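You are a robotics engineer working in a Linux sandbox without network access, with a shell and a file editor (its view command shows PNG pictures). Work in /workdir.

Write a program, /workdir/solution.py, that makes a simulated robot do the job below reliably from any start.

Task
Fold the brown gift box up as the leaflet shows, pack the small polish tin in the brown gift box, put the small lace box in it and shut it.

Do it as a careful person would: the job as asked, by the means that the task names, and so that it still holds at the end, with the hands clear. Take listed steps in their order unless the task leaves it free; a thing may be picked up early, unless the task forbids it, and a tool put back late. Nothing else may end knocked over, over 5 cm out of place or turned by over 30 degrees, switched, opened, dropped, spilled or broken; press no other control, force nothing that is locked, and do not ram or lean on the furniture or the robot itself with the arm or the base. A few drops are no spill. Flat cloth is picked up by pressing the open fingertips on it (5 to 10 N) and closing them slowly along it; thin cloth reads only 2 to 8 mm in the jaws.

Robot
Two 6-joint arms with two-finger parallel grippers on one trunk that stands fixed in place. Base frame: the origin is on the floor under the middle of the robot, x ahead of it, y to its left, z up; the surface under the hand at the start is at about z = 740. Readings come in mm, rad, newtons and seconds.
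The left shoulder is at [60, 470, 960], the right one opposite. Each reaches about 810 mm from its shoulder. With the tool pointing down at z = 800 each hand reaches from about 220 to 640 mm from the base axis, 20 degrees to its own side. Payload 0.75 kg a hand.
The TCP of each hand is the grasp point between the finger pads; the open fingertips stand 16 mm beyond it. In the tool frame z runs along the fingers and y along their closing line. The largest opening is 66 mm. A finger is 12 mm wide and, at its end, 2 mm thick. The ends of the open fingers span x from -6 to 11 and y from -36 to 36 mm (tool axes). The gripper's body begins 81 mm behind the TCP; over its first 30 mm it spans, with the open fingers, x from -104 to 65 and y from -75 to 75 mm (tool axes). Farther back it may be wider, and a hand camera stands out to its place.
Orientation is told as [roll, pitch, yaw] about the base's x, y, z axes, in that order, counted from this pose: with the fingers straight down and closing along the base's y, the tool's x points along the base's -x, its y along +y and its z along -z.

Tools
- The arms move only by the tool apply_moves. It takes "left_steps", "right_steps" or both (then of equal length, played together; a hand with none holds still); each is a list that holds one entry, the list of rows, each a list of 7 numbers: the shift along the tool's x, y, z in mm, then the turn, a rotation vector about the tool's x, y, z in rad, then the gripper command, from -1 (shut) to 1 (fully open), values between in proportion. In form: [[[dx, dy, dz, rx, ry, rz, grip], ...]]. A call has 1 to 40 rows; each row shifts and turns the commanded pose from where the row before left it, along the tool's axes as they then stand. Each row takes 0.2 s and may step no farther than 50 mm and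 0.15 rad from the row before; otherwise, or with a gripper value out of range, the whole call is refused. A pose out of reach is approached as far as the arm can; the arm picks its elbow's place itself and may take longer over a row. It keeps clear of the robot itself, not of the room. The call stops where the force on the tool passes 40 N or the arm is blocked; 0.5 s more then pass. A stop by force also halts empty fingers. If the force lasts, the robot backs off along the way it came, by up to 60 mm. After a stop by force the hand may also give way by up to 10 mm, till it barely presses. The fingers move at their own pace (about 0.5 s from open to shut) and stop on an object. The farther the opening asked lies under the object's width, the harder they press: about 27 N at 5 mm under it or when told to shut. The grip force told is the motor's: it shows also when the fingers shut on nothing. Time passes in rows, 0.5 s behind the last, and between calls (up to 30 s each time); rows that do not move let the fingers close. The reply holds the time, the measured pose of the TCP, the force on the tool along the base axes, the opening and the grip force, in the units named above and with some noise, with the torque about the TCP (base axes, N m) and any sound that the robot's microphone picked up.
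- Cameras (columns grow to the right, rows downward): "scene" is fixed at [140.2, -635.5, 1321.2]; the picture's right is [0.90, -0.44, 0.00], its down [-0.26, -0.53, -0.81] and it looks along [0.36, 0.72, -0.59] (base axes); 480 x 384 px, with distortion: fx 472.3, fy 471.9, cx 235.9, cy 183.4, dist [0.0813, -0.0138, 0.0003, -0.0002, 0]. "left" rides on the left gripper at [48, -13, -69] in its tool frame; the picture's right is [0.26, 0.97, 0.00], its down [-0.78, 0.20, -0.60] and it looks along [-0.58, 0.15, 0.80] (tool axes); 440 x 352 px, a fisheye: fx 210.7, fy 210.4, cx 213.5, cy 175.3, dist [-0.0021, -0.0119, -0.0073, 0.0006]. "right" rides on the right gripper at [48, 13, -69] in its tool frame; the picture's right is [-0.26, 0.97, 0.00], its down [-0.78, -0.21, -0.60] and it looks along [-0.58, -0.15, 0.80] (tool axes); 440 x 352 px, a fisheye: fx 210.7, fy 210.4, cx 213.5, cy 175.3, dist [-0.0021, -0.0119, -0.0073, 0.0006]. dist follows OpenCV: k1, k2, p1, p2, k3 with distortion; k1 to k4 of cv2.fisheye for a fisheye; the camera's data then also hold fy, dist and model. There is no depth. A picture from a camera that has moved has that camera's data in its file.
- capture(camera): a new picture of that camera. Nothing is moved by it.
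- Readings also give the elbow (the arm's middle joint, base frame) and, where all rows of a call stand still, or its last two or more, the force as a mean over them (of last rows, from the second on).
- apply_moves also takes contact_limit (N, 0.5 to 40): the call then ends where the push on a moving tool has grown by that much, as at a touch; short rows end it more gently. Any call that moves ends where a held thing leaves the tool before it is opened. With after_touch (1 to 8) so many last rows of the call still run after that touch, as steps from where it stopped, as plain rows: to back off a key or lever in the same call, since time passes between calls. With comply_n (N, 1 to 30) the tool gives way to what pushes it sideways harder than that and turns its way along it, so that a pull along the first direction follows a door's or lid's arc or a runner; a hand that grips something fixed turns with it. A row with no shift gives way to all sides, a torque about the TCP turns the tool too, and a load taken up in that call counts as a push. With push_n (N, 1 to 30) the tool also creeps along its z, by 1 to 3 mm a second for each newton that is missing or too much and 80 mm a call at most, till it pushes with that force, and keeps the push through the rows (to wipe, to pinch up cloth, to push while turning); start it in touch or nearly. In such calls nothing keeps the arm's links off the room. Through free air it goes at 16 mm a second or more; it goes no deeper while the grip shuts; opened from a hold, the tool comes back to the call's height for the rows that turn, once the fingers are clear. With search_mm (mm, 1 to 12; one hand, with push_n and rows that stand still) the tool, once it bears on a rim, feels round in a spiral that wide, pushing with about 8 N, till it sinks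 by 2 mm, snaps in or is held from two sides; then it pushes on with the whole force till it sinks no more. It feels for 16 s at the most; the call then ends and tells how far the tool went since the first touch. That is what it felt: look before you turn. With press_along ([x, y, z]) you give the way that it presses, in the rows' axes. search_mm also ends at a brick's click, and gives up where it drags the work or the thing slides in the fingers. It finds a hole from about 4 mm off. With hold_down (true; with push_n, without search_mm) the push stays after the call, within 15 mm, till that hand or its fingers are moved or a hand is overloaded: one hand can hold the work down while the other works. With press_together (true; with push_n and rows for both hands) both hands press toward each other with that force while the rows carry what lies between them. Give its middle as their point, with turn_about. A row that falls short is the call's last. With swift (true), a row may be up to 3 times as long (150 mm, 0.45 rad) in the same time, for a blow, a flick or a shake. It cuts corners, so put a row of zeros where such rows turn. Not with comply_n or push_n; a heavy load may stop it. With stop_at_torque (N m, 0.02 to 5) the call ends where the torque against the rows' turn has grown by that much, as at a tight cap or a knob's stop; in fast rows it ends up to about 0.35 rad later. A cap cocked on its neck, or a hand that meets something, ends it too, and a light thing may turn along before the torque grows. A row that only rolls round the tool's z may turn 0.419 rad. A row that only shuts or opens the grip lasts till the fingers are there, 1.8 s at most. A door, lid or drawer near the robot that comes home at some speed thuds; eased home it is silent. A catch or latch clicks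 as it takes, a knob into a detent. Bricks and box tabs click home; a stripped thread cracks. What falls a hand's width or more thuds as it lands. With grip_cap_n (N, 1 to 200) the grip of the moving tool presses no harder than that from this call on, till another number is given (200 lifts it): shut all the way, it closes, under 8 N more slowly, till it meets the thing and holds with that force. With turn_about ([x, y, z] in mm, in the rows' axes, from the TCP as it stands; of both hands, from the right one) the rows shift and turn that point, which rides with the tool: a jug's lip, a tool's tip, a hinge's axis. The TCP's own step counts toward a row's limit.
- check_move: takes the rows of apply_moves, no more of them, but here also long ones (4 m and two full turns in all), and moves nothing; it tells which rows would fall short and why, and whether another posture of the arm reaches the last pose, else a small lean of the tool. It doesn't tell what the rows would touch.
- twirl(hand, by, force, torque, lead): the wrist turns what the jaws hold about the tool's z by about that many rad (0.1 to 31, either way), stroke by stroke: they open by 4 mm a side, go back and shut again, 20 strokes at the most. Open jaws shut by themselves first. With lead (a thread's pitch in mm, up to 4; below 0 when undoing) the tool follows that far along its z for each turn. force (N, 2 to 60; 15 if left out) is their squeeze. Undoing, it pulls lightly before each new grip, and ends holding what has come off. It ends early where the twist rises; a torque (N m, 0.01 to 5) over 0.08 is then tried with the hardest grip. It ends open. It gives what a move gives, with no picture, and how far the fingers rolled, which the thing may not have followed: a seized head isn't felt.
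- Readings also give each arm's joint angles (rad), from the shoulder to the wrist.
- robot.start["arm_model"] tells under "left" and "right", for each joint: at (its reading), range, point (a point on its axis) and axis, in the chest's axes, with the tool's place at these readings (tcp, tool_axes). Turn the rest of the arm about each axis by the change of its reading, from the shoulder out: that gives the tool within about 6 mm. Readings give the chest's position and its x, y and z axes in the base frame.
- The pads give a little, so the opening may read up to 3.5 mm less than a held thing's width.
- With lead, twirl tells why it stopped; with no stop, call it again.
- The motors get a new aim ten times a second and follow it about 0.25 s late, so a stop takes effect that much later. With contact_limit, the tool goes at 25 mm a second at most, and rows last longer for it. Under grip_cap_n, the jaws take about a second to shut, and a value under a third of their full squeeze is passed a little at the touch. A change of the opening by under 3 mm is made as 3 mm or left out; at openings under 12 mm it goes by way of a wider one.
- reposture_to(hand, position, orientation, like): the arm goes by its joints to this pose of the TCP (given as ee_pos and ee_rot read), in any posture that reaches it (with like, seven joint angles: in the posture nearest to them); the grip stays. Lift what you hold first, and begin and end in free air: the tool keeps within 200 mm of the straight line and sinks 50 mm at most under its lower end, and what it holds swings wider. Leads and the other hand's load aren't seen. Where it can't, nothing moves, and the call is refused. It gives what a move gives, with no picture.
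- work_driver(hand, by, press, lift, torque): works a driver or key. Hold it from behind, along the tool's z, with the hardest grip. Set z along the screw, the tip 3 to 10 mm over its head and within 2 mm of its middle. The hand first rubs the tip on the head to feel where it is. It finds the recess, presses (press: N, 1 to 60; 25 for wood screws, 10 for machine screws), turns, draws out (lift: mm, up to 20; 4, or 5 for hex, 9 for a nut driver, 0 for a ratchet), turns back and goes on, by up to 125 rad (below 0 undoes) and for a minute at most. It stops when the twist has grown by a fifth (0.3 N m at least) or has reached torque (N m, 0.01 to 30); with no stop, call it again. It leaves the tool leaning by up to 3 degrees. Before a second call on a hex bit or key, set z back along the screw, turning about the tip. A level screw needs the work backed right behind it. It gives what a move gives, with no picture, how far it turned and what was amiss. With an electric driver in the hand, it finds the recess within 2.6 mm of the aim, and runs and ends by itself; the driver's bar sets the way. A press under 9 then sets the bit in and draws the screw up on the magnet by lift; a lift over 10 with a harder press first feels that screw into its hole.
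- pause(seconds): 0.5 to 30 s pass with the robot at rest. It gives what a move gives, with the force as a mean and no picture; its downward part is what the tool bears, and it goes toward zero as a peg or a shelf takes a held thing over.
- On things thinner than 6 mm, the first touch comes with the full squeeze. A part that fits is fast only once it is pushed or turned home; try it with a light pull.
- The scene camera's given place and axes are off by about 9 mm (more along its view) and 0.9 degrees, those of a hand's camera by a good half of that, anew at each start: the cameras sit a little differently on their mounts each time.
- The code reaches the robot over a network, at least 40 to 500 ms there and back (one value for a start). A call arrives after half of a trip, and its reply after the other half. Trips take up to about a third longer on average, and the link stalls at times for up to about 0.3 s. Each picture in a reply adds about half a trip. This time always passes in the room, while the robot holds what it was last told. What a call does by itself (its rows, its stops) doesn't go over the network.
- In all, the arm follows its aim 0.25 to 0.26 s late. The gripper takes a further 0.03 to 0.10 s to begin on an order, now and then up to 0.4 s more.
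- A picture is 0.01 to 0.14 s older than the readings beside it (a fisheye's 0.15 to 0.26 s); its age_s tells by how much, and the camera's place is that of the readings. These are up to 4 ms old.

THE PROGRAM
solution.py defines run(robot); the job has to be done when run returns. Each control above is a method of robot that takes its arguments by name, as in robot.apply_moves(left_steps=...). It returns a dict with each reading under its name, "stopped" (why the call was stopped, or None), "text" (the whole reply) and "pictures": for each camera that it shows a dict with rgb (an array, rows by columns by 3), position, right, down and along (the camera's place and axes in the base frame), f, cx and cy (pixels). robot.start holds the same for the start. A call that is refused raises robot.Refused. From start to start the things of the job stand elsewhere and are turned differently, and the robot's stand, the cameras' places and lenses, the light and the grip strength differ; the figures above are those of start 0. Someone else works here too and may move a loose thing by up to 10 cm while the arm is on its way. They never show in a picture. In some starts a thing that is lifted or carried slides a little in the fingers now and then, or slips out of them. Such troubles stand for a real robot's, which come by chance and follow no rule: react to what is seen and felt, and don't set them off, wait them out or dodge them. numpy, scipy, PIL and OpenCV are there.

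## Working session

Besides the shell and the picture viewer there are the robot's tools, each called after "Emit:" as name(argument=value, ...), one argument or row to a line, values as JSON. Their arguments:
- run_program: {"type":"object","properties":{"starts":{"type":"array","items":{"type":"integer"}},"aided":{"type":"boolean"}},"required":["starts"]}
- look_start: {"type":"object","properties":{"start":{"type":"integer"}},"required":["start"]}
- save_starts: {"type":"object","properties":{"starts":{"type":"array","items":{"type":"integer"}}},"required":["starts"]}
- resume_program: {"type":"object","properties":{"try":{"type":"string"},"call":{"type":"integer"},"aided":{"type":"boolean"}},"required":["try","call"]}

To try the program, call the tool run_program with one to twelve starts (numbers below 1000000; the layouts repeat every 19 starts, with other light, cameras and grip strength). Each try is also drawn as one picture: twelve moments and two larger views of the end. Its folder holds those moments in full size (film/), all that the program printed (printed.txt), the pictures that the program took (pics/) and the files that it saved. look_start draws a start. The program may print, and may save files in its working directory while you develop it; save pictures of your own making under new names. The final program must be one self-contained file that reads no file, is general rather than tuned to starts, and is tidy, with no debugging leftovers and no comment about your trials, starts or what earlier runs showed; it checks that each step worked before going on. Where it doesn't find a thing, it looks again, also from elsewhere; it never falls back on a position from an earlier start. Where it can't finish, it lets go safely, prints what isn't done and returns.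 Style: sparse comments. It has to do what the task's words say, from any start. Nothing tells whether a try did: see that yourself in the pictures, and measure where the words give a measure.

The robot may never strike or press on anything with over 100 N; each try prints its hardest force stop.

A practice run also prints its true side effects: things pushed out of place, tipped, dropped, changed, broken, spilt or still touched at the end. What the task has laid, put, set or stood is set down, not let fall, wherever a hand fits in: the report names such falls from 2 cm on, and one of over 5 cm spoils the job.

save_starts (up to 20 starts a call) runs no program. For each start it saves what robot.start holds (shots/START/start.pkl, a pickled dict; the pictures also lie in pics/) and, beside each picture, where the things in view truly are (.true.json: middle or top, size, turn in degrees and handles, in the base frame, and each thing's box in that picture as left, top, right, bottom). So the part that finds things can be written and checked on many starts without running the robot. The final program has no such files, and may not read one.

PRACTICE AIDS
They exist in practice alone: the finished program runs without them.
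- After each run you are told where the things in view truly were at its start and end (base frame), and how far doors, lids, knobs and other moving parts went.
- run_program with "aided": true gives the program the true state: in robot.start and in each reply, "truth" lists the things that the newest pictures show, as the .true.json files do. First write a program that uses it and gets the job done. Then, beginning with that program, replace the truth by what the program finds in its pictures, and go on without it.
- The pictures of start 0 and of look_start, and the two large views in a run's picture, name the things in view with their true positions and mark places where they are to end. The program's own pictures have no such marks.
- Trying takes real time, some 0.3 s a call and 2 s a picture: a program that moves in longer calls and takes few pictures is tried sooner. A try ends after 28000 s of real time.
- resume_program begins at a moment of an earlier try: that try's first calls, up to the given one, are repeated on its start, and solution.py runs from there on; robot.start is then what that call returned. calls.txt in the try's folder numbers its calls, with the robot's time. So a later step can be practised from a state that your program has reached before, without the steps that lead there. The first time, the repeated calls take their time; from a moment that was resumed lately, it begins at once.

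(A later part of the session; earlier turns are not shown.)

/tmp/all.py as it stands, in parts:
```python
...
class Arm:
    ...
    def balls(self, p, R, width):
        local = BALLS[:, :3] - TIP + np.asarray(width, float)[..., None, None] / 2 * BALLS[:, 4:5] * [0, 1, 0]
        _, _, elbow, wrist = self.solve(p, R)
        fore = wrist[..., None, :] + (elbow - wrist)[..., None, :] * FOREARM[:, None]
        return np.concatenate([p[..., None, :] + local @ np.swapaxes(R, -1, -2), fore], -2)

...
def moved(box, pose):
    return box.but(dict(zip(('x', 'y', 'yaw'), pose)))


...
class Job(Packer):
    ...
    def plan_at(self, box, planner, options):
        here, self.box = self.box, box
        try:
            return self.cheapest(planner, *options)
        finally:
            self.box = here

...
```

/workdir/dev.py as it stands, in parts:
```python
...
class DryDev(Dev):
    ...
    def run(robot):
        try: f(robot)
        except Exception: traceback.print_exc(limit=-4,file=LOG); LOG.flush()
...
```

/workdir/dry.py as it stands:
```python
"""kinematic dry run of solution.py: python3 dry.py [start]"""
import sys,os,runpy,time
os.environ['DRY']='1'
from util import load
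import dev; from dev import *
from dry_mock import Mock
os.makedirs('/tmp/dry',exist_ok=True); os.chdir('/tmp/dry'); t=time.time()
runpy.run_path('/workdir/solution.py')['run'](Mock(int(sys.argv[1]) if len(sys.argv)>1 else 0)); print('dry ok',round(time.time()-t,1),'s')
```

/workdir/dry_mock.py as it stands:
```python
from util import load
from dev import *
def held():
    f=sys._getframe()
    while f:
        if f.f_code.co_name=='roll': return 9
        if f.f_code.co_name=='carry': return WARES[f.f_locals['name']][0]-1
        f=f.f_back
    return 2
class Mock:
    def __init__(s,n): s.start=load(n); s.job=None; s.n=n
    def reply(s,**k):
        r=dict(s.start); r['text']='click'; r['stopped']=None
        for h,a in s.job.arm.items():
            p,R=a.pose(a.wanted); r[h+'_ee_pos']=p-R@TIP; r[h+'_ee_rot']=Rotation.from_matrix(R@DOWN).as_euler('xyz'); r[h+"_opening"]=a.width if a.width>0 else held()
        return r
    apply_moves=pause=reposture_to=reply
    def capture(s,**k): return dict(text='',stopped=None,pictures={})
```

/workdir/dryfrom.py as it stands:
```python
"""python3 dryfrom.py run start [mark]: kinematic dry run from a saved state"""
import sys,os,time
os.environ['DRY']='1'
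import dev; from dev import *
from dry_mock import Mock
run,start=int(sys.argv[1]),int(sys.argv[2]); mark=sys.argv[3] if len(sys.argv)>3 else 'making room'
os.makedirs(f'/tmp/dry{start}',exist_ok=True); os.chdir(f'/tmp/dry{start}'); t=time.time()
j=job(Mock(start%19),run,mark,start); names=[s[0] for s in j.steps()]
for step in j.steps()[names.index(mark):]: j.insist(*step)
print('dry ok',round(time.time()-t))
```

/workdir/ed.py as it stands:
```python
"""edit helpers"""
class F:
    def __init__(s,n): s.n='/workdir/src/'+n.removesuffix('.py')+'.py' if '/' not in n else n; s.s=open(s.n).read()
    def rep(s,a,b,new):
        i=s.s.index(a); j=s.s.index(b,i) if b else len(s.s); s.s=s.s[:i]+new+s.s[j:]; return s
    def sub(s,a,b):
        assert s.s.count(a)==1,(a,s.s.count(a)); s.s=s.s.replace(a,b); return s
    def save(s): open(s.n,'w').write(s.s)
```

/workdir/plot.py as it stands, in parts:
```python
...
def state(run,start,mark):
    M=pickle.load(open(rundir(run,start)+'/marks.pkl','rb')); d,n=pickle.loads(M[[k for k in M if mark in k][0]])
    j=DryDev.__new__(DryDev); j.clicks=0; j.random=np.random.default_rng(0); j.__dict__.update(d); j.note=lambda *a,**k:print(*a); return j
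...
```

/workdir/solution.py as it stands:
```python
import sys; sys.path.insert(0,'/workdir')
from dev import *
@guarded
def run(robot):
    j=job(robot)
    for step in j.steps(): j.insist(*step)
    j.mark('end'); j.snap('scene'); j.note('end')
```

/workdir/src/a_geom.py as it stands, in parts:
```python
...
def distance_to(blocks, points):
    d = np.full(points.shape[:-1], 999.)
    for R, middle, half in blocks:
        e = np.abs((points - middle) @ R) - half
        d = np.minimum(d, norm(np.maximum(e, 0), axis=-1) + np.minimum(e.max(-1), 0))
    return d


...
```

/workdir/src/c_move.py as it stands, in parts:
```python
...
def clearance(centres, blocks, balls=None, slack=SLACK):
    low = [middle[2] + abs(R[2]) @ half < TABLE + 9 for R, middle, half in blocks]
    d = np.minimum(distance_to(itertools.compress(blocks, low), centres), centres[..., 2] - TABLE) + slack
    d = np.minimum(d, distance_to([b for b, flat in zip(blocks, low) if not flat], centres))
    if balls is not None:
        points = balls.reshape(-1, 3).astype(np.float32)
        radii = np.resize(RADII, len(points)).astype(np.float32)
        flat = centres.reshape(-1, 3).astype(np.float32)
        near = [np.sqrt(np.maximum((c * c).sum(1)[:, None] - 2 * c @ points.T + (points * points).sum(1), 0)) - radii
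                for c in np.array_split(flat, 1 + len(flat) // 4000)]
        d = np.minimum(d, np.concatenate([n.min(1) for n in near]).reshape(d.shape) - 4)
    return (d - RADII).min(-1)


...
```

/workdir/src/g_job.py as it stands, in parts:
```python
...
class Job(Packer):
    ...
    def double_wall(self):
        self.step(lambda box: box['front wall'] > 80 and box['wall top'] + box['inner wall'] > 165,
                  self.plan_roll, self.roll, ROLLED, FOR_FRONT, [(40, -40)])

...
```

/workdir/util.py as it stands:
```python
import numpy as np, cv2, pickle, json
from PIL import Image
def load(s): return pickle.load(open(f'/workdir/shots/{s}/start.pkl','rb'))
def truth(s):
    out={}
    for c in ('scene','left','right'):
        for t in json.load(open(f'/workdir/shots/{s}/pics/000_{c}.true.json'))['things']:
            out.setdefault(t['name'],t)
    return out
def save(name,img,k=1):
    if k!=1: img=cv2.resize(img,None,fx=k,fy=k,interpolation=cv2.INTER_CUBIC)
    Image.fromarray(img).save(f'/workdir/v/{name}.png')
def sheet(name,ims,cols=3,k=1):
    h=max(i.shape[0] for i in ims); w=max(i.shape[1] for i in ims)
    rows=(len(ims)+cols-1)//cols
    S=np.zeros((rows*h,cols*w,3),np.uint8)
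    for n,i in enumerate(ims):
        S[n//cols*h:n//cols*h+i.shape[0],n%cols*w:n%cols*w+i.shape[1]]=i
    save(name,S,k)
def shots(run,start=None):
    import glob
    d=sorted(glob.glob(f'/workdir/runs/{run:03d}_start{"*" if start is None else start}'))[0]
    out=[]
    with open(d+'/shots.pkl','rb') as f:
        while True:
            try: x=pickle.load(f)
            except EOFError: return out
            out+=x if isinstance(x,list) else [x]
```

```bash
cd /workdir; awk '/rolling the inner/{f=1} f' runs/072_start130/log.txt | cut -c1-210 | grep -v '^[0-9]* fit [0-9] (120' | head -70; echo; cat runs/072_start122/printed.txt | tail -8;  grep -c . runs/072_start122/log.txt
```

```text
== rolling the inner wall over call 317 t=0 cpu=813
317 search 98 [424. -39. 229.] 7.9 | 
317 shift right [424. -39. 229.] 0.0 | 
326 fit 2 () 0.76 2887 851.0 | #61 d(-5 -1 -0.5)  | x=429 y=-40 yaw=228
326 search 2 None 3.0 | 
326 do roll left 4.4 | 
334 over | fw=90 wt=71 iw=13
335 down Le[ 2 -2  6] Re[ 4 -1  0] | wt=98 iw=56
337 pinched 8.3 Re[5 1 0] | y=-44 wt=69 iw=111
337 rocked 8.3 Re[5 1 0] | 
338 level 8.2 Re[5 1 0] | 
341 TROUBLE the arm fell short Le[ 4 -1  2] | z=6 right hand out of reach, approached as far as the arm can: row 4 (row 4: the arm would meet the other arm; short by 6.0 mm and 0.0 rad)
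352 fit 2 () 0.84 2534 823.0 | #63 d(-5 -1 -0.4) iw:60/65 lid:13/17 | x=425 z=1 fw=52 wt=55 iw=65 left hand out of reach, approached as far as the arm can: row 2 (row 2: the arm would meet the other arm; short 
358 fit 4 () 0.84 5041 1599.0 | #65 d(-5 -1 -0.4) wt:60/55 iw:57/65 lid:13/17 | 
358 search 69 [410. -70. 221.] 7.4 Le[ 2 -2  1] | 
358 shift right [410. -70. 221.] 0.0 Le[ 2 -2  1] | 
367 fit 2 () 0.83 2556 844.0 | #67 d(-5 -1 -0.4) wt:61/55 iw:58/65 lid:13/17 | x=418 y=-70 yaw=221
367 do roll left 3.9 Le[ 4 -2  1] | 
375 over Le[ 0 -3 -4] | 
376 down Le[ 1 10 30] | fw=88 wt=20 iw=91 rs=92 rfe=121
376 TROUBLE the inner wall does not go over Le[ 1 10 30] | 
386 fit 2 () 0.84 2597 867.0 | #69 d(-5 -1 -0.4) lid:13/17 | fw=52 wt=44 iw=66 rfe=91 left hand out of reach, approached as far as the arm can: row 1 (row 1: the arm is stretched; short by 0.0 mm and 0.087 rad)
392 fit 4 () 0.83 5041 1624.0 | #71 d(-5 -1 -0.4)  | 
392 search 51 None 6.9 | 
392 do roll left 4.1 | 
400 over | 
401 down Le[ 2 10 32] | fw=88 wt=7 iw=100 lfe=130
401 TROUBLE the inner wall does not go over Le[ 2 10 32] | 
411 fit 2 () 0.80 2589 884.0 | #73 d(-5 -1 -0.4)  | fw=52 wt=35 iw=65 lfe=90 left hand out of reach, approached as far as the arm can: row 1 (row 1: the arm is stretched; short by 0.0 mm and 0.087 rad)
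417 fit 4 () 0.82 5119 1770.0 | #75 d(-4 -1 -0.5) wt:29/35 | 
417 search 66 None 7.2 | 
417 do roll left 4.3 | 
423 over | 
424 down Le[ 2  9 25] | fw=85 wt=-4 iw=121 lfe=106
424 TROUBLE the inner wall does not go over Le[ 2  9 25] | 
434 fit 2 () 0.80 2518 939.0 | #77 d(-4 -1 -0.5) wt:24/18 iw:64/68 lid:13/17 | fw=52 wt=18 iw=68 lfe=90 left hand out of reach, approached as far as the arm can: row 1 (row 1: the arm is stretched; short by 0.0
440 fit 4 () 0.83 5132 1814.0 | #79 d(-5 -1 -0.5) wt:28/18 iw:59/68 | 
440 INSIST it did not take | 
450 fit 2 () 0.81 2402 904.0 | #81 d(-5 -1 -0.5) wt:28/18 iw:60/68 lid:13/17 | 
450 search 45 None 6.7 | 
450 do roll left 4.5 | 
458 over | fw=56 wt=29 iw=71
459 down Le[ 2  8 24] | fw=83 wt=-4 iw=123 lfe=102
459 TROUBLE the inner wall does not go over Le[ 2  8 24] | 
469 fit 2 () 0.79 2670 912.0 | #83 d(-4 -1 -0.5) wt:35/25 iw:63/71 lid:13/17 | fw=52 wt=25 iw=71 lfe=90 left hand out of reach, approached as far as the arm can: row 1 (row 1: the arm is stretched; short by 0.0
475 fit 4 () 0.83 5240 1859.0 | #85 d(-4 -1 -0.6) wt:29/25 iw:67/71 | 
475 search 63 None 7.5 | 
475 do roll left 4.6 | 
482 over | 
483 down Le[ 2  9 24] | fw=86 wt=-5 iw=123 lfe=104
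483 TROUBLE the inner wall does not go over Le[ 2  9 24] | 
493 fit 2 () 0.82 2440 929.0 | #87 d(-5 -1 -0.5) wt:22/16 iw:67/72 lid:13/17 | fw=52 wt=16 iw=72 lfe=90 left hand out of reach, approached as far as the arm can: row 1 (row 1: the arm is stretched; short by 0.0
499 fit 4 () 0.82 5171 1872.0 | #89 d(-5 -1 -0.5) wt:32/16 iw:61/72 | 
499 search 107 None 7.8 | 
499 do roll left 4.8 | 
507 over | fw=57 wt=28 iw=78
508 down Le[ 2 -4  0] | fw=69 wt=14 iw=88
510 pinched 40.5 Le[ 2 -3  0] | 
514 rocked 40.5 Le[2 0 5] | fw=63 wt=4
515 waited 40.5 Le[3 0 5] | 
516 TROUBLE out of the left arm's reach Le[3 0 5] | 
525 fit 2 () 0.80 2559 949.0 | #91 d(-4 -1 -0.5) wt:20/15 iw:68/72 | fw=52 wt=15 iw=72
531 fit 4 () 0.82 4849 1774.0 | #93 d(-5 -1 -0.5) wt:27/15 iw:61/72 | 
531 search 68 [392. -79. 228.] 7.5 | 
531 shift right [392. -79. 228.] 0.0 | 
540 fit 2 () 0.76 2597 879.0 | #95 d(-5 -1 -0.5) wt:27/15 iw:61/72 lid:13/17 | x=399 yaw=227 rs=89
540 search 40 None 4.0 Le[ 5 -3  1] | 
540 do roll left 5.4 Le[ 5 -3  1] | 
547 over | fw=55 wt=27 iw=76
548 down Le[ 2  9 17] | fw=87 wt=7 iw=121 rs=92 rfe=98

raising the lid: neither hand gets there; once more
51
```

```bash
cd /workdir; for s in 65 84 73 92; do echo "--- $s"; awk '/rolling the inner/{f=1} /folding the right lid wing/{f=0} f' runs/067_start$s/log.txt | cut -c1-170 ; done; tail -n +33 /tmp/d122.txt
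```

```text
--- 65
== rolling the inner wall over call 338 t=0 cpu=195
338 search 314 [ 412. -118.  241.] 11.3 | 
338 shift right [ 412. -118.  241.] 0.0 | 
347 fit 2 () 0.75 3206 796.0 | #69 d(-1 2 -0.2) iw:-7/1 | x=414 y=-120 yaw=239
347 search 69 [ 412. -118.  241.] 5.6 | 
347 shift right [ 412. -118.  241.] 0.0 | 
356 fit 2 () 0.77 3188 816.0 | #71 d(-1 1 -0.2) iw:-6/1 | 
356 search 67 [ 412. -118.  241.] 5.6 Le[ 1  2 -4] | 
356 shift right [ 412. -118.  241.] 0.0 Le[ 1  2 -4] | 
365 fit 2 () 0.76 3257 787.0 | #73 d(-1 2 -0.1) iw:-6/1 | 
365 search 69 [ 412. -118.  241.] 5.6 Le[ 1  2 -6] | 
365 shift right [ 412. -118.  241.] 0.0 Le[ 1  2 -6] | 
374 fit 2 () 0.75 3293 811.0 | #75 d(-1 1 -0.0) iw:-6/1 | 
374 search 71 [ 412. -118.  241.] 5.6 Le[ 1  2 -6] | 
374 shift right [ 412. -118.  241.] 0.0 Le[ 1  2 -6] | 
383 fit 2 () 0.76 3275 810.0 | #77 d(-1 1 -0.1) iw:-6/1 | 
383 do roll left 7.4 Le[ 1  2 -6] | 
391 over Le[-4  1  1] | fw=90 wt=70 iw=13
392 down | wt=97 iw=60 rs=90 ls=90 lfe=90 Fr=32@392
394 pinched 8.5 Le[-7 -1 -4] Re[ 0  4 -1] | wt=69 iw=111
394 rocked 8.5 Le[-7 -1 -4] Re[ 0  4 -1] | 
395 level 8.2 Le[-7 -1 -4] Re[ 0  4 -1] | 
403 seat 9.4 Re[ 3  3 -1] | y=-126 z=5 roll=3 wt=83 iw=97 heard: click, click
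404 seated Re[ 4  2 -2] | y=-128 z=0 roll=0 wt=86 iw=93
411 fit 2 () 0.82 2784 948.0 | #79 d(-2 2 -0.4) wt:81/87 iw:69/92 | 
417 fit 4 () 0.86 5409 2044.0 | #81 d(-2 2 -0.3) iw:99/92 | 
--- 84
== rolling the inner wall over call 301 t=0 cpu=164
301 search 307 [ 427. -104.  242.] 10.9 | 
301 shift right [ 427. -104.  242.] 0.0 | 
310 fit 2 () 0.77 2950 788.0 | #63 d(0 1 -0.1) iw:-4/1 | x=427 y=-106 yaw=242 lf=9
310 search 19 None 3.9 | 
310 do roll left 5.4 | 
318 over Le[0 2 3] | fw=90 wt=67 iw=13
319 down Le[ 0 -1  4] | wt=98 iw=57 rfe=90
321 pinched 8.3 Le[-1 -5 -2] | wt=70 iw=110
321 rocked 8.3 Le[-1 -5 -2] | 
322 level 8.1 Le[-2 -4 -2] | 
329 seat 9.4 Le[ 2 -2  3] | y=-110 z=4 wt=84 iw=96 heard: click, click
330 seated Le[ 2 -2  3] Re[ 3 -1 -1] | z=1 wt=89 iw=90
337 fit 2 () 0.87 2518 990.0 | #65 d(-0 3 -0.2) wt:94/90 iw:84/90 | 
--- 73
== rolling the inner wall over call 408 t=0 cpu=205
408 search 243 [430. -35. 229.] 8.0 Le[-2 -2  4] Re[ 2  4 -3] | 
408 shift right [430. -35. 229.] 0.0 Le[-2 -2  4] Re[ 2  4 -3] | 
417 fit 2 () 0.77 2894 804.0 | #85 d(-6 -1 -0.3) fw:46/42 iw:-6/1 | x=432 y=-38 yaw=229 rs=90
417 search 7 None 3.1 Le[-3 -1  0] Re[ 3  2 -2] | 
417 do roll left 4.4 Le[-3 -1  0] Re[ 3  2 -2] | 
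425 over Re[ 5  3 -2] | fw=91 wt=73 iw=12 lfe=94
426 down Le[-3 -3  3] Re[ 5  3 -2] | wt=98 iw=61 rfe=90 ls=90 lfe=90
428 pinched 17.6 Le[-2  0 -4] Re[ 4  2 -2] | wt=75 iw=93
429 rocked 8.4 Le[-3 -2 -4] Re[ 5  4 -2] | wt=69 iw=111
430 level 8.4 Le[-3 -2 -4] Re[ 5  4 -2] | 
438 seat 9.6 Le[0 3 6] Re[ 7  2 -2] | x=437 y=-43 z=8 roll=5 wt=88 iw=93 heard: click, click
439 seated Le[-1  4  7] Re[ 8  2 -2] | wt=95 iw=85
446 fit 2 () 0.83 2637 884.0 | #87 d(-7 -0 -0.3) iw:93/84 | x=432 z=1 roll=-0
--- 92
== rolling the inner wall over call 390 t=0 cpu=182
390 search 213 [435. -45. 241.] 7.8 | 
390 shift right [435. -45. 241.] 0.0 | 
399 fit 2 () 0.78 2614 741.0 | #80 d(-7 -0 -0.1) fw:47/44 iw:-4/1 | x=436 y=-45 yaw=241 lf=10
399 do roll left 3.4 | 
407 over Le[1 1 3] Re[ 8 -4 -2] | x=431 y=-50 fw=90 wt=68 iw=13 lfe=94
408 down Le[ 1 -1  5] Re[ 8 -4 -2] | wt=98 iw=54 ls=90 lfe=90
410 pinched 20.7 Re[ 8 -3 -2] | wt=87 iw=73
411 rocked 8.1 Le[ 1 -4  2] Re[ 9 -3 -2] | wt=70 iw=110
412 level 8.1 Le[ 1 -4  2] Re[ 9 -3 -2] | 
419 seat 9.2 Le[ 8 -4  4] Re[ 6 -1 -2] | x=429 y=-56 z=4 wt=86 iw=95 heard: click, click
420 seated Le[ 6 -2  5] Re[ 8 -1 -3] | x=427 z=1 wt=90 iw=90
427 fit 2 () 0.81 2591 844.0 | #82 d(-7 0 -0.3) wt:73/90 iw:76/89 | 
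433 fit 4 () 0.81 4929 1600.0 | #84 d(-7 0 -0.4) wt:81/90 iw:78/89 | 
433 search 164 None 6.7 | 
433 do roll left 3.0 | 
441 over Re[ 5 -2 -2] | x=424 y=-61
442 down Le[ 3 -7 -3] Re[ 5 -2 -2] | 
444 pinched 8.4 Le[ 1 -4 -7] Re[ 6 -2 -2] | 
444 rocked 8.4 Le[ 1 -4 -7] Re[ 6 -2 -2] | 
445 level 8.4 Le[ 1 -4 -6] Re[ 6 -3 -2] | 
453 seat 9.2 Le[ 5 -4  3] Re[ 7 -1 -2] | y=-64 z=7 roll=4
457 seat 9.2 Le[ 6 -4  4] Re[ 8 -1 -2] | 
461 seat 9.2 Le[ 5 -4  4] Re[ 7 -1 -1] | 
464 seated Le[ 5 -4  6] Re[ 8 -1 -3] | z=0 roll=-0
471 fit 2 () 0.84 2339 822.0 | #86 d(-7 0 -0.4) iw:101/89 | 
236 search 334 [ 420. -111.  244.] 11.0 | 
236 shift right [ 420. -111.  244.] 0.0 | 
243 search 19 None 3.9 | 
243 do roll left 5.4 | 
== folding the right lid wing call 266 t=0 cpu=451
266 search 142 [ 346. -185.  309.] 8.1 | 
266 shift right [ 346. -185.  309.] 0.0 | 
273 do crease right 2.3 | 
== folding the lid flap call 290 t=0 cpu=478
290 do crease left 2.9 | 
== folding the left lid wing call 306 t=0 cpu=479
306 do crease left 2.8 | 
== raising the back wall call 323 t=0 cpu=482
323 search 73 [ 314. -245.  329.] 7.7 | 
323 shift right [ 314. -245.  329.] 0.0 | 
330 do raise_back right 2.3 | 
== packing the tin call 349 t=0 cpu=488
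349 tin right 1.6 [ 37.   3. 180.   0.] | 
== packing the lace box call 362 t=0 cpu=491
362 lace box right 1.5 [-31.   3.  90.   0.] | 
== shutting the box call 374 t=0 cpu=492
374 search 115 [ 395. -136.  338.] 7.9 | 
374 shift right [ 395. -136.  338.] 0.0 | 
381 do shut left 2.2 | 
400 dwelt | 
404 do latch right 0.5 | 
409 pressed | 
dry ok 503
```

```bash
cd /workdir; tail -n +33 /tmp/d130.txt; cat > t6.py <<'E'
from plot import *
import cProfile,pstats,time
j=state(72,130,'rolling the inner')
def f():
    for pose in [(424,-39,229),(435,-45,241),(412,-118,241),(450,-20,200),(480,-50,180),(400,-100,260),(440,-60,30),(500,0,100)]:
        t=time.time()
        try: h,p=j.plan_at(moved(j.box,pose),j.plan_roll,[(40,-40)]); print(pose,h,round(p['cost'],1),round(time.time()-t,2))
        except Blocked: print(pose,'-',round(time.time()-t,2))
cProfile.run('f()','/tmp/prof'); pstats.Stats('/tmp/prof').sort_stats('tottime').print_stats(10)
E
OMP_NUM_THREADS=1 python3 t6.py | cut -c1-160
```

```text
(424, -39, 229) left 4.3 6.28
(435, -45, 241) left 3.3 5.7
(412, -118, 241) left 5.7 2.89
(450, -20, 200) - 3.62
(480, -50, 180) - 1.95
(400, -100, 260) - 0.14
(440, -60, 30) - 2.03
(500, 0, 100) - 0.04
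Tue Dec 29 15:12:46 2026    /tmp/prof

         412002 function calls (411790 primitive calls) in 22.644 seconds

   Ordered by: internal time
   List reduced from 155 to 10 due to restriction <10>

   ncalls  tottime  percall  cumtime  percall filename:lineno(function)
    38692   11.283    0.000   11.283    0.000 {method 'reduce' of 'numpy.ufunc' objects}
      387    5.259    0.014   21.168    0.055 /tmp/all.py:294(clearance)
      774    3.878    0.005   15.106    0.020 /tmp/all.py:71(distance_to)
      459    0.342    0.001    0.490    0.001 /tmp/all.py:228(solve)
       57    0.228    0.004   22.107    0.388 /tmp/all.py:390(choose)
     1205    0.190    0.000    0.326    0.000 /tmp/all.py:143(frames)
    24961    0.176    0.000    0.202    0.000 /tmp/all.py:30(turn)
      402    0.174    0.000    0.375    0.001 /tmp/all.py:246(balls)
       32    0.044    0.001   22.641    0.708 /tmp/all.py:1451(plan_roll)
```

```bash
cd /workdir; pkill -f dryfrom; python3 - <<'E'
from ed import F
f=F('a_geom'); f.sub("""    d = np.full(points.shape[:-1], 999.)
    for R, middle, half in blocks:
        e = np.abs((points - middle) @ R) - half
        d = np.minimum(d, norm(np.maximum(e, 0), axis=-1) + np.minimum(e.max(-1), 0))
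    return d
""","""    columns = np.ascontiguousarray(points.reshape(-1, 3).T, np.float32)
    d = np.full(columns.shape[1], 999, np.float32)
    for R, middle, half in blocks:
        e = abs(np.float32(R.T) @ columns - np.float32(middle @ R)[:, None]) - np.float32(half)[:, None]
        d = np.minimum(d, np.sqrt((np.maximum(e, 0) ** 2).sum(0)) + np.minimum(e.max(0), 0))
    return d.astype(float).reshape(points.shape[:-1])
"""); f.save()
f=F('c_move'); f.sub("""        points = balls.reshape(-1, 3).astype(np.float32)
        radii = np.resize(RADII, len(points)).astype(np.float32)
        flat = centres.reshape(-1, 3).astype(np.float32)
        near = [np.sqrt(np.maximum((c * c).sum(1)[:, None] - 2 * c @ points.T + (points * points).sum(1), 0)) - radii
                for c in np.array_split(flat, 1 + len(flat) // 4000)]
        d = np.minimum(d, np.concatenate([n.min(1) for n in near]).reshape(d.shape) - 4)
""","""        x, y, z = np.ascontiguousarray(np.moveaxis(centres, -1, 0), np.float32)
        d = np.float32(d)
        for (a, b, c), radius in zip(balls.reshape(-1, 3).tolist(), itertools.cycle(RADII.tolist())):
            d = np.minimum(d, np.sqrt((x - a) ** 2 + (y - b) ** 2 + (z - c) ** 2) - (radius + 4))
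"""); f.save()
f=F('g_job'); f.sub("box['inner wall'] > 165","box['inner wall'] > 155"); f.save()
E
OMP_NUM_THREADS=1 python3 t6.py | cut -c1-160
```

```text
(424, -39, 229) left 4.3 1.81
(435, -45, 241) left 3.3 1.65
(412, -118, 241) left 5.7 0.9
(450, -20, 200) - 0.95
(480, -50, 180) - 0.53
(400, -100, 260) - 0.07
(440, -60, 30) - 0.55
(500, 0, 100) - 0.06
Tue Dec 29 15:13:09 2026    /tmp/prof

         332828 function calls (332616 primitive calls) in 6.519 seconds

   Ordered by: internal time
   List reduced from 153 to 10 due to restriction <10>

   ncalls  tottime  percall  cumtime  percall filename:lineno(function)
      387    3.742    0.010    5.145    0.013 /tmp/all.py:295(clearance)
      774    0.959    0.001    1.337    0.002 /tmp/all.py:71(distance_to)
      459    0.371    0.001    0.533    0.001 /tmp/all.py:229(solve)
    35422    0.298    0.000    0.298    0.000 {method 'reduce' of 'numpy.ufunc' objects}
     1205    0.196    0.000    0.337    0.000 /tmp/all.py:144(frames)
    24961    0.194    0.000    0.222    0.000 /tmp/all.py:30(turn)
      402    0.169    0.000    0.348    0.001 /tmp/all.py:247(balls)
    31409    0.101    0.000    0.101    0.000 {built-in method builtins.abs}
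       57    0.075    0.001    5.968    0.105 /tmp/all.py:389(choose)
       32    0.045    0.001    6.515    0.204 /tmp/all.py:1450(plan_roll)
```

```bash
cd /workdir; (OMP_NUM_THREADS=1 timeout 1500 python3 -u dryfrom.py 72 130 > /tmp/d130.txt 2>&1 &); python3 mk.py; cat mk.py; time OMP_NUM_THREADS=1 python3 dry.py 0 | tail -50; sleep 120; cat /tmp/d130.txt
```

```text
"""python3 mk.py [run starts(comma list) 'mark' [nsteps [v]]] -> writes the dev solution.py"""
import sys,pickle,glob
H="import sys; sys.path.insert(0,'/workdir')\nfrom dev import *\n@guarded\ndef run(robot):\n"
E="    j.mark('end'); j.snap('scene'); j.note('end')\n"
if len(sys.argv)<2:
    open('solution.py','w').write(H+"    j=job(robot)\n    for step in j.steps(): j.insist(*step)\n"+E)
else:
    RUN,key=int(sys.argv[1]),sys.argv[3]; import os; os.environ['DRY']='1'; from dev import *
    for start in map(int,sys.argv[2].split(',')):
        M=pickle.load(open(rundir(RUN,start)+'/marks.pkl','rb')); name=[k for k in M if key in k][0]
        print(name,'try',os.path.basename(rundir(RUN,start)),'call',pickle.loads(M[name])[1])
    k=[s[0] for s in Top.steps(Top.__new__(Top))].index(name); n=int(sys.argv[4]) if len(sys.argv)>4 else 99
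    open('solution.py','w').write(H+f"    j=job(robot,{RUN},{name!r},robot.n if DRY else int(os.getcwd().split('start')[-1])); j.verbose={len(sys.argv)>5}\n    for step in j.steps()[{k}:{k+n}]: j.insist(*step)\n"+E)
== making room call 4 t=0 cpu=1
== raising the lid call 4 t=0 cpu=1
4 ease 1.9 | 
4 do lift_lid right 0.8 | 
== making room for the sides call 16 t=0 cpu=1
== folding up the left side call 16 t=0 cpu=1
16 search 1 [435. -20. 135.] 3.1 | 
16 shift right [435. -20. 135.] 2.3 | 
23 do crease right 2.0 | 
== folding up the right side call 45 t=0 cpu=2
45 do crease left 1.7 | 
== making room for the ears call 67 t=0 cpu=5
== folding in the right front ear call 67 t=0 cpu=5
67 do fold_ear left 1.1 | 
== folding in the left back ear call 80 t=0 cpu=6
80 do fold_ear right 1.1 | 
== folding in the left front ear call 93 t=0 cpu=6
93 search 1 [420.  20. 197.] 3.0 | 
93 shift left [420.  20. 197.] 0.1 | 
100 do fold_ear left 1.1 | 
== folding in the right back ear call 113 t=0 cpu=7
113 do fold_ear right 1.0 | 
== folding up the front wall call 126 t=0 cpu=8
126 do crease left 1.2 | 
== rolling the inner wall over call 145 t=0 cpu=9
145 do roll left 3.0 | 
== folding the right lid wing call 168 t=0 cpu=11
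168 search 1 [400.  90. 195.] 2.7 | 
168 shift left [400.  90. 195.] 0.0 | 
175 do crease right 2.4 | 
== folding the lid flap call 192 t=0 cpu=12
192 do crease right 2.1 | 
== folding the left lid wing call 208 t=0 cpu=13
208 search 1 [415.  60. 145.] 2.8 | 
208 shift left [415.  60. 145.] 0.0 | 
215 do crease right 1.3 | 
== raising the back wall call 233 t=0 cpu=14
233 do raise_back left 1.1 | 
== packing the tin call 252 t=0 cpu=14
252 tin left 1.4 [ 37.   3. 180.   0.] | 
== packing the lace box call 264 t=0 cpu=15
264 lace box left 2.3 [-31.   3. 270.   0.] | 
== shutting the box call 276 t=0 cpu=15
276 do shut right 2.4 | 
295 dwelt | 
299 do latch left 0.5 | 
304 pressed | 
== end call 307 t=0 cpu=16
307 end | 
dry ok 15.9 s
== making room call 38 t=0 cpu=1
38 tin right 3.1 [-200.  230.  120.   -8.] Le[ 0  0 -4] | 
52 lace box right 16.8 [-140.  280.  150.   40.] | 
== raising the lid call 66 t=0 cpu=3
66 ease 39.9 | 
66 push right [ 558. -105.] 7.0 | 
74 ease 4.5 | 
74 do lift_lid right 2.8 | 
== making room for the sides call 86 t=0 cpu=8
== folding up the left side call 86 t=0 cpu=8
86 search 1 [434. -29. 135.] 3.3 | 
86 shift right [434. -29. 135.] 2.3 | 
93 do crease right 1.9 | 
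94 TIGHT left -2 79
== folding up the right side call 115 t=0 cpu=10
115 do crease left 1.6 | 
== making room for the ears call 137 t=0 cpu=12
== folding in the right front ear call 137 t=0 cpu=12
137 do fold_ear left 1.2 | 
== folding in the left back ear call 150 t=0 cpu=13
150 do fold_ear right 1.1 | 
== folding in the left front ear call 163 t=0 cpu=14
163 search 32 [444. -19. 215.] 5.3 | 
163 shift right [444. -19. 215.] 0.4 | 
171 do fold_ear left 1.9 | 
== folding in the right back ear call 184 t=0 cpu=15
184 search 5 [439. -24. 195.] 4.1 | 
184 shift right [439. -24. 195.] 0.0 | 
191 do fold_ear right 0.9 | 
== folding up the front wall call 204 t=0 cpu=17
204 do crease left 1.3 | 
== rolling the inner wall over call 223 t=0 cpu=18
real	0m16.469s
user	0m15.664s
sys	0m0.307s
```

```bash
cd /workdir; sleep 45; tail -n +32 /tmp/d130.txt; cat solution.py
```

```text
== rolling the inner wall over call 223 t=0 cpu=18
import sys; sys.path.insert(0,'/workdir')
from dev import *
@guarded
def run(robot):
    j=job(robot)
    for step in j.steps(): j.insist(*step)
    j.mark('end'); j.snap('scene'); j.note('end')
```

```bash
cd /workdir; sleep 120; tail -n +32 /tmp/d130.txt; ps aux | grep dryfrom | head -3
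```

```text
== rolling the inner wall over call 223 t=0 cpu=18
223 search 248 [436. -26. 229.] 8.1 | 
223 shift right [436. -26. 229.] 0.0 | 
230 search 8 None 3.1 | 
230 do roll left 4.6 | 
== folding the right lid wing call 253 t=0 cpu=269
253 search 52 [496.  34. 171.] 7.4 | 
253 shift right [496.  34. 171.] 0.6 | 
260 do crease left 2.5 | 
== folding the lid flap call 277 t=0 cpu=275
277 search 80 [500.  37. 151.] 7.5 | 
277 shift left [500.  37. 151.] 0.1 | 
284 do crease right 2.3 | 
== folding the left lid wing call 300 t=0 cpu=281
300 search 4 [474.  11. 139.] 5.1 | 
300 shift left [474.  11. 139.] 0.0 | 
307 do crease right 1.9 | 
== raising the back wall call 324 t=0 cpu=282
324 do raise_back left 2.6 | 
== packing the tin call 343 t=0 cpu=283
agent     7198  0.0  0.0   7696  3244 ?        S    15:13   0:00 timeout 1500 python3 -u dryfrom.py 72 130
agent     7242  0.0  0.0   4320  2644 ?        S    15:18   0:00 grep dryfrom
```

```bash
cd /workdir; sleep 90; tail -n +51 /tmp/d130.txt
```

```text
== packing the tin call 343 t=0 cpu=283
343 search 274 [439. -44. 135.] 5.6 | 
343 shift left [439. -44. 135.] 0.1 | 
350 tin right 2.5 [37.  3.  0.  0.] | 
== packing the lace box call 363 t=0 cpu=336
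363 lace box right 3.1 [-31.   3. 270.   0.] | 
== shutting the box call 376 t=0 cpu=336
376 search 7 [456.  -6. 151.] 5.2 | 
376 shift left [456.  -6. 151.] 0.1 | 
383 do shut right 2.2 | 
402 dwelt | 
406 do latch right 0.8 | 
411 pressed | 
dry ok 337
```

Emit:
run_program(
  starts=[141,149,160,168,179,187,147,148,150,151],
  aided=true,
)

```text
start 141: the program ran to its end; ended at 1841 s after 554 calls; force stops 0; side effects: none; picture: runs/076_start141/film.png
truly, at the start (base frame, mm): brown gift box middle [418.0, -239.0, 741.0], turned 143.0 degrees; small polish tin middle [519.0, 4.0, 749.0], turned -115.0 degrees; brown gift box inside top [417.0, -241.0, 743.0], turned 143.0 degrees; small lace box middle [620.0, -72.0, 749.0], turned -119.0 degrees; brown gift box back wall middle [363.0, -312.0, 741.0], turned to -0.0 degrees (shut 90.0, open 0.0); brown gift box left back ear middle [452.0, -378.0, 741.0], turned to 0.0 degrees (shut 90.0, open 0.0); leaflet middle [550.0, -515.0, 873.0], turned -138.0 degrees; brown gift box lid middle [312.0, -380.0, 741.0], turned to -0.0 degrees (shut 90.0, open 0.0); brown gift box left lid wing middle [390.0, -442.0, 741.0], turned to 0.0 degrees (shut 90.0, open 0.0); brown gift box left side middle [506.0, -306.0, 741.0], turned to 0.0 degrees (shut 90.0, open 0.0); brown gift box right back ear middle [275.0, -245.0, 741.0], turned to 0.0 degrees (shut 90.0, open 0.0); brown gift box right lid wing middle [230.0, -322.0, 741.0], turned to 0.0 degrees (shut 90.0, open 0.0); brown gift box lid flap middle [263.0, -444.0, 741.0], turned to 0.0 degrees (shut 90.0, open 0.0); brown gift box right side middle [330.0, -172.0, 741.0], turned to 0.0 degrees (shut 90.0, open 0.0); brown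 gift box front wall middle [473.0, -167.0, 741.0], turned to -0.0 degrees (shut 90.0, open 0.0); brown gift box left front ear middle [562.0, -232.0, 741.0], turned to -0.0 degrees (shut 90.0, open 0.0)
truly, at the end (base frame, mm): brown gift box middle [419.0, -130.0, 741.0], turned -22.0 degrees; brown gift box wall top middle [395.0, -189.0, 790.0], turned to 84.9 degrees (shut 90.0, open 0.0); brown gift box front wall middle [394.0, -192.0, 766.0], turned to 89.4 degrees (shut 90.0, open 0.0); brown gift box lid flap middle [399.0, -181.0, 769.0], turned to 86.5 degrees (shut 90.0, open 0.0); brown gift box inner wall middle [397.0, -185.0, 766.0], turned to 94.2 degrees (shut 90.0, open 0.0); brown gift box lid middle [422.0, -123.0, 789.0], turned to 93.1 degrees (shut 90.0, open 0.0); brown gift box left lid wing middle [346.0, -95.0, 771.0], turned to 93.3 degrees (shut 90.0, open 0.0); brown gift box left side middle [339.0, -98.0, 766.0], turned to 90.2 degrees (shut 90.0, open 0.0); brown gift box back wall middle [445.0, -67.0, 766.0], turned to 87.4 degrees (shut 90.0, open 0.0); brown gift box right side middle [500.0, -162.0, 766.0], turned to 89.4 degrees (shut 90.0, open 0.0); shoe cream jar middle [660.0, 54.0, 766.0], turned -130.0 degrees; leaflet middle [550.0, -515.0, 873.0], turned -138.0 degrees; shoe cream jar middle [720.0, -6.0, 766.0], turned -145.0 degrees
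truly, parts that move: brown gift box back wall turns from 90 (shut) to 0 (open) degrees: -0 at the start, -3.1 to 90.6 on the way, 87.4 at the end; brown gift box left back ear turns from 90 (shut) to 0 (open) degrees: 0 at the start, -73.4 to 155 on the way, 89.5 at the end; brown gift box lid turns from 90 (shut) to 0 (open) degrees: -0 at the start, -0 to 93.1 on the way, 93.1 at the end; brown gift box left lid wing turns from 90 (shut) to 0 (open) degrees: 0 at the start, 0 to 156.4 on the way, 93.3 at the end; brown gift box left side turns from 90 (shut) to 0 (open) degrees: 0 at the start, 0 to 159.2 on the way, 90.2 at the end; brown gift box right back ear turns from 90 (shut) to 0 (open) degrees: 0 at the start, -69.3 to 153 on the way, 89.4 at the end; brown gift box right lid wing turns from 90 (shut) to 0 (open) degrees: 0 at the start, 0 to 172 on the way, 102.6 at the end; brown gift box lid flap turns from 90 (shut) to 0 (open) degrees: 0 at the start, 0 to 132.5 on the way, 86.5 at the end

start 149: the program ran to its end; ended at 1973 s after 547 calls; force stops 0; side effects: none; picture: runs/076_start149/film.png
truly, at the start (base frame, mm): brown gift box middle [447.0, -213.0, 741.0], turned 123.0 degrees; small polish tin middle [449.0, 9.0, 749.0], turned -134.0 degrees; brown gift box inside top [445.0, -213.0, 743.0], turned 123.0 degrees; small lace box middle [533.0, 60.0, 749.0], turned -125.0 degrees; brown gift box back wall middle [371.0, -262.0, 741.0], turned to -0.0 degrees (shut 90.0, open 0.0); brown gift box right back ear middle [310.0, -170.0, 741.0], turned to 0.0 degrees (shut 90.0, open 0.0); brown gift box right side middle [386.0, -120.0, 741.0], turned to 0.0 degrees (shut 90.0, open 0.0); brown gift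 box lid middle [299.0, -309.0, 741.0], turned to -0.0 degrees (shut 90.0, open 0.0); brown gift box right lid wing middle [242.0, -227.0, 741.0], turned to 0.0 degrees (shut 90.0, open 0.0); brown gift box left back ear middle [432.0, -354.0, 741.0], turned to 0.0 degrees (shut 90.0, open 0.0); brown gift box left side middle [507.0, -305.0, 741.0], turned to 0.0 degrees (shut 90.0, open 0.0); brown gift box front wall middle [522.0, -163.0, 741.0], turned to -0.0 degrees (shut 90.0, open 0.0); brown gift box left lid wing middle [352.0, -394.0, 741.0], turned to 0.0 degrees (shut 90.0, open 0.0); brown gift box right front ear middle [463.0, -69.0, 741.0], turned to -0.0 degrees (shut 90.0, open 0.0); brown gift box lid flap middle [232.0, -354.0, 741.0], turned to 0.0 degrees (shut 90.0, open 0.0); brown gift box wall top middle [545.0, -148.0, 741.0], turned to -0.0 degrees (shut 90.0, open 0.0)
truly, at the end (base frame, mm): brown gift box middle [475.0, 7.0, 741.0], turned 157.0 degrees; brown gift box inside top [475.0, 6.0, 743.0], turned 157.0 degrees; brown gift box right side middle [396.0, 41.0, 766.0], turned to 89.8 degrees (shut 90.0, open 0.0); brown gift box right lid wing middle [400.0, 34.0, 768.0], turned to 97.1 degrees (shut 90.0, open 0.0); brown gift box wall top middle [501.0, 65.0, 790.0], turned to 85.2 degrees (shut 90.0, open 0.0); brown gift box lid middle [473.0, 1.0, 786.0], turned to 95.5 degrees (shut 90.0, open 0.0); brown gift box back wall middle [449.0, -55.0, 766.0], turned to 87.6 degrees (shut 90.0, open 0.0); brown gift box inner wall middle [499.0, 62.0, 766.0], turned to 93.9 degrees (shut 90.0, open 0.0); brown gift box front wall middle [502.0, 69.0, 766.0], turned to 89.4 degrees (shut 90.0, open 0.0); brown gift box lid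 flap middle [497.0, 58.0, 763.0], turned to 84.2 degrees (shut 90.0, open 0.0); brown gift box left side middle [555.0, -27.0, 766.0], turned to 89.8 degrees (shut 90.0, open 0.0); shoe cream jar middle [660.0, 125.0, 766.0], turned -130.0 degrees; leaflet middle [647.0, -382.0, 873.0], turned -130.0 degrees; shoe cream jar middle [720.0, 65.0, 766.0], turned -145.0 degrees
truly, parts that move: brown gift box back wall turns from 90 (shut) to 0 (open) degrees: -0 at the start, -2.4 to 90.6 on the way, 87.6 at the end; brown gift box right back ear turns from 90 (shut) to 0 (open) degrees: 0 at the start, -72.8 to 154.7 on the way, 89.5 at the end; brown gift box right side turns from 90 (shut) to 0 (open) degrees: 0 at the start, 0 to 159 on the way, 89.8 at the end; brown gift box lid turns from 90 (shut) to 0 (open) degrees: -0 at the start, -0.3 to 95.5 on the way, 95.5 at the end; brown gift box right lid wing turns from 90 (shut) to 0 (open) degrees: 0 at the start, 0 to 163.4 on the way, 97.1 at the end; brown gift box left back ear turns from 90 (shut) to 0 (open) degrees: 0 at the start, -23.4 to 153.1 on the way, 89.6 at the end; brown gift box left side turns from 90 (shut) to 0 (open) degrees: 0 at the start, 0 to 144.5 on the way, 89.8 at the end; brown gift box front wall turns from 90 (shut) to 0 (open) degrees: -0 at the start, -0.1 to 90.5 on the way, 89.4 at the end

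start 160: the program ran to its end; ended at 313 s after 118 calls; force stops 0; side effects: none; picture: runs/076_start160/film.png
truly, at the start (base frame, mm): brown gift box middle [418.0, -239.0, 741.0], turned 143.0 degrees; small polish tin middle [519.0, 4.0, 749.0], turned -115.0 degrees; brown gift box inside top [417.0, -241.0, 743.0], turned 143.0 degrees; small lace box middle [620.0, -72.0, 749.0], turned -119.0 degrees; brown gift box back wall middle [363.0, -312.0, 741.0], turned to -0.0 degrees (shut 90.0, open 0.0); brown gift box left back ear middle [452.0, -378.0, 741.0], turned to 0.0 degrees (shut 90.0, open 0.0); brown gift box lid middle [312.0, -380.0, 741.0], turned to -0.0 degrees (shut 90.0, open 0.0); brown gift box left lid wing middle [390.0, -442.0, 741.0], turned to 0.0 degrees (shut 90.0, open 0.0); brown gift box left side middle [506.0, -306.0, 741.0], turned to 0.0 degrees (shut 90.0, open 0.0); leaflet middle [550.0, -515.0, 873.0], turned -138.0 degrees; brown gift box right back ear middle [275.0, -245.0, 741.0], turned to 0.0 degrees (shut 90.0, open 0.0); brown gift box right lid wing middle [230.0, -322.0, 741.0], turned to 0.0 degrees (shut 90.0, open 0.0); brown gift box lid flap middle [263.0, -444.0, 741.0], turned to 0.0 degrees (shut 90.0, open 0.0); brown gift box right side middle [330.0, -172.0, 741.0], turned to 0.0 degrees (shut 90.0, open 0.0); brown gift box front wall middle [473.0, -167.0, 741.0], turned to -0.0 degrees (shut 90.0, open 0.0); brown gift box left front ear middle [562.0, -232.0, 741.0], turned to -0.0 degrees (shut 90.0, open 0.0)
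truly, at the end (base frame, mm): brown gift box middle [418.0, -239.0, 741.0], turned 143.0 degrees; small polish tin middle [537.0, -12.0, 766.0], turned -122.0 degrees; small lace box middle [620.0, -72.0, 749.0], turned -119.0 degrees; brown gift box lid flap middle [263.0, -444.0, 741.0], turned to 0.0 degrees (shut 90.0, open 0.0); brown gift box left lid wing middle [390.0, -442.0, 741.0], turned to 0.0 degrees (shut 90.0, open 0.0); shoe cream jar middle [660.0, 54.0, 766.0], turned -130.0 degrees; leaflet middle [550.0, -515.0, 873.0], turned -138.0 degrees; brown gift box right front ear middle [386.0, -99.0, 741.0], turned to -0.0 degrees (shut 90.0, open 0.0); brown gift box lid middle [312.0, -380.0, 741.0], turned to -0.0 degrees (shut 90.0, open 0.0); brown gift box inner wall middle [505.0, -123.0, 741.0], turned to -0.0 degrees (shut 90.0, open 0.0); brown gift box wall top middle [489.0, -145.0, 741.0], turned to -0.0 degrees (shut 90.0, open 0.0); shoe cream jar middle [720.0, -6.0, 766.0], turned -145.0 degrees; brown gift box left back ear middle [452.0, -378.0, 741.0], turned to 0.0 degrees (shut 90.0, open 0.0); brown gift box front wall middle [473.0, -167.0, 741.0], turned to -0.0 degrees (shut 90.0, open 0.0); foot rest middle [738.0, 97.0, 753.0], turned -45.0 degrees; brown gift box right lid wing middle [230.0, -322.0, 741.0], turned to 0.0 degrees (shut 90.0, open 0.0)
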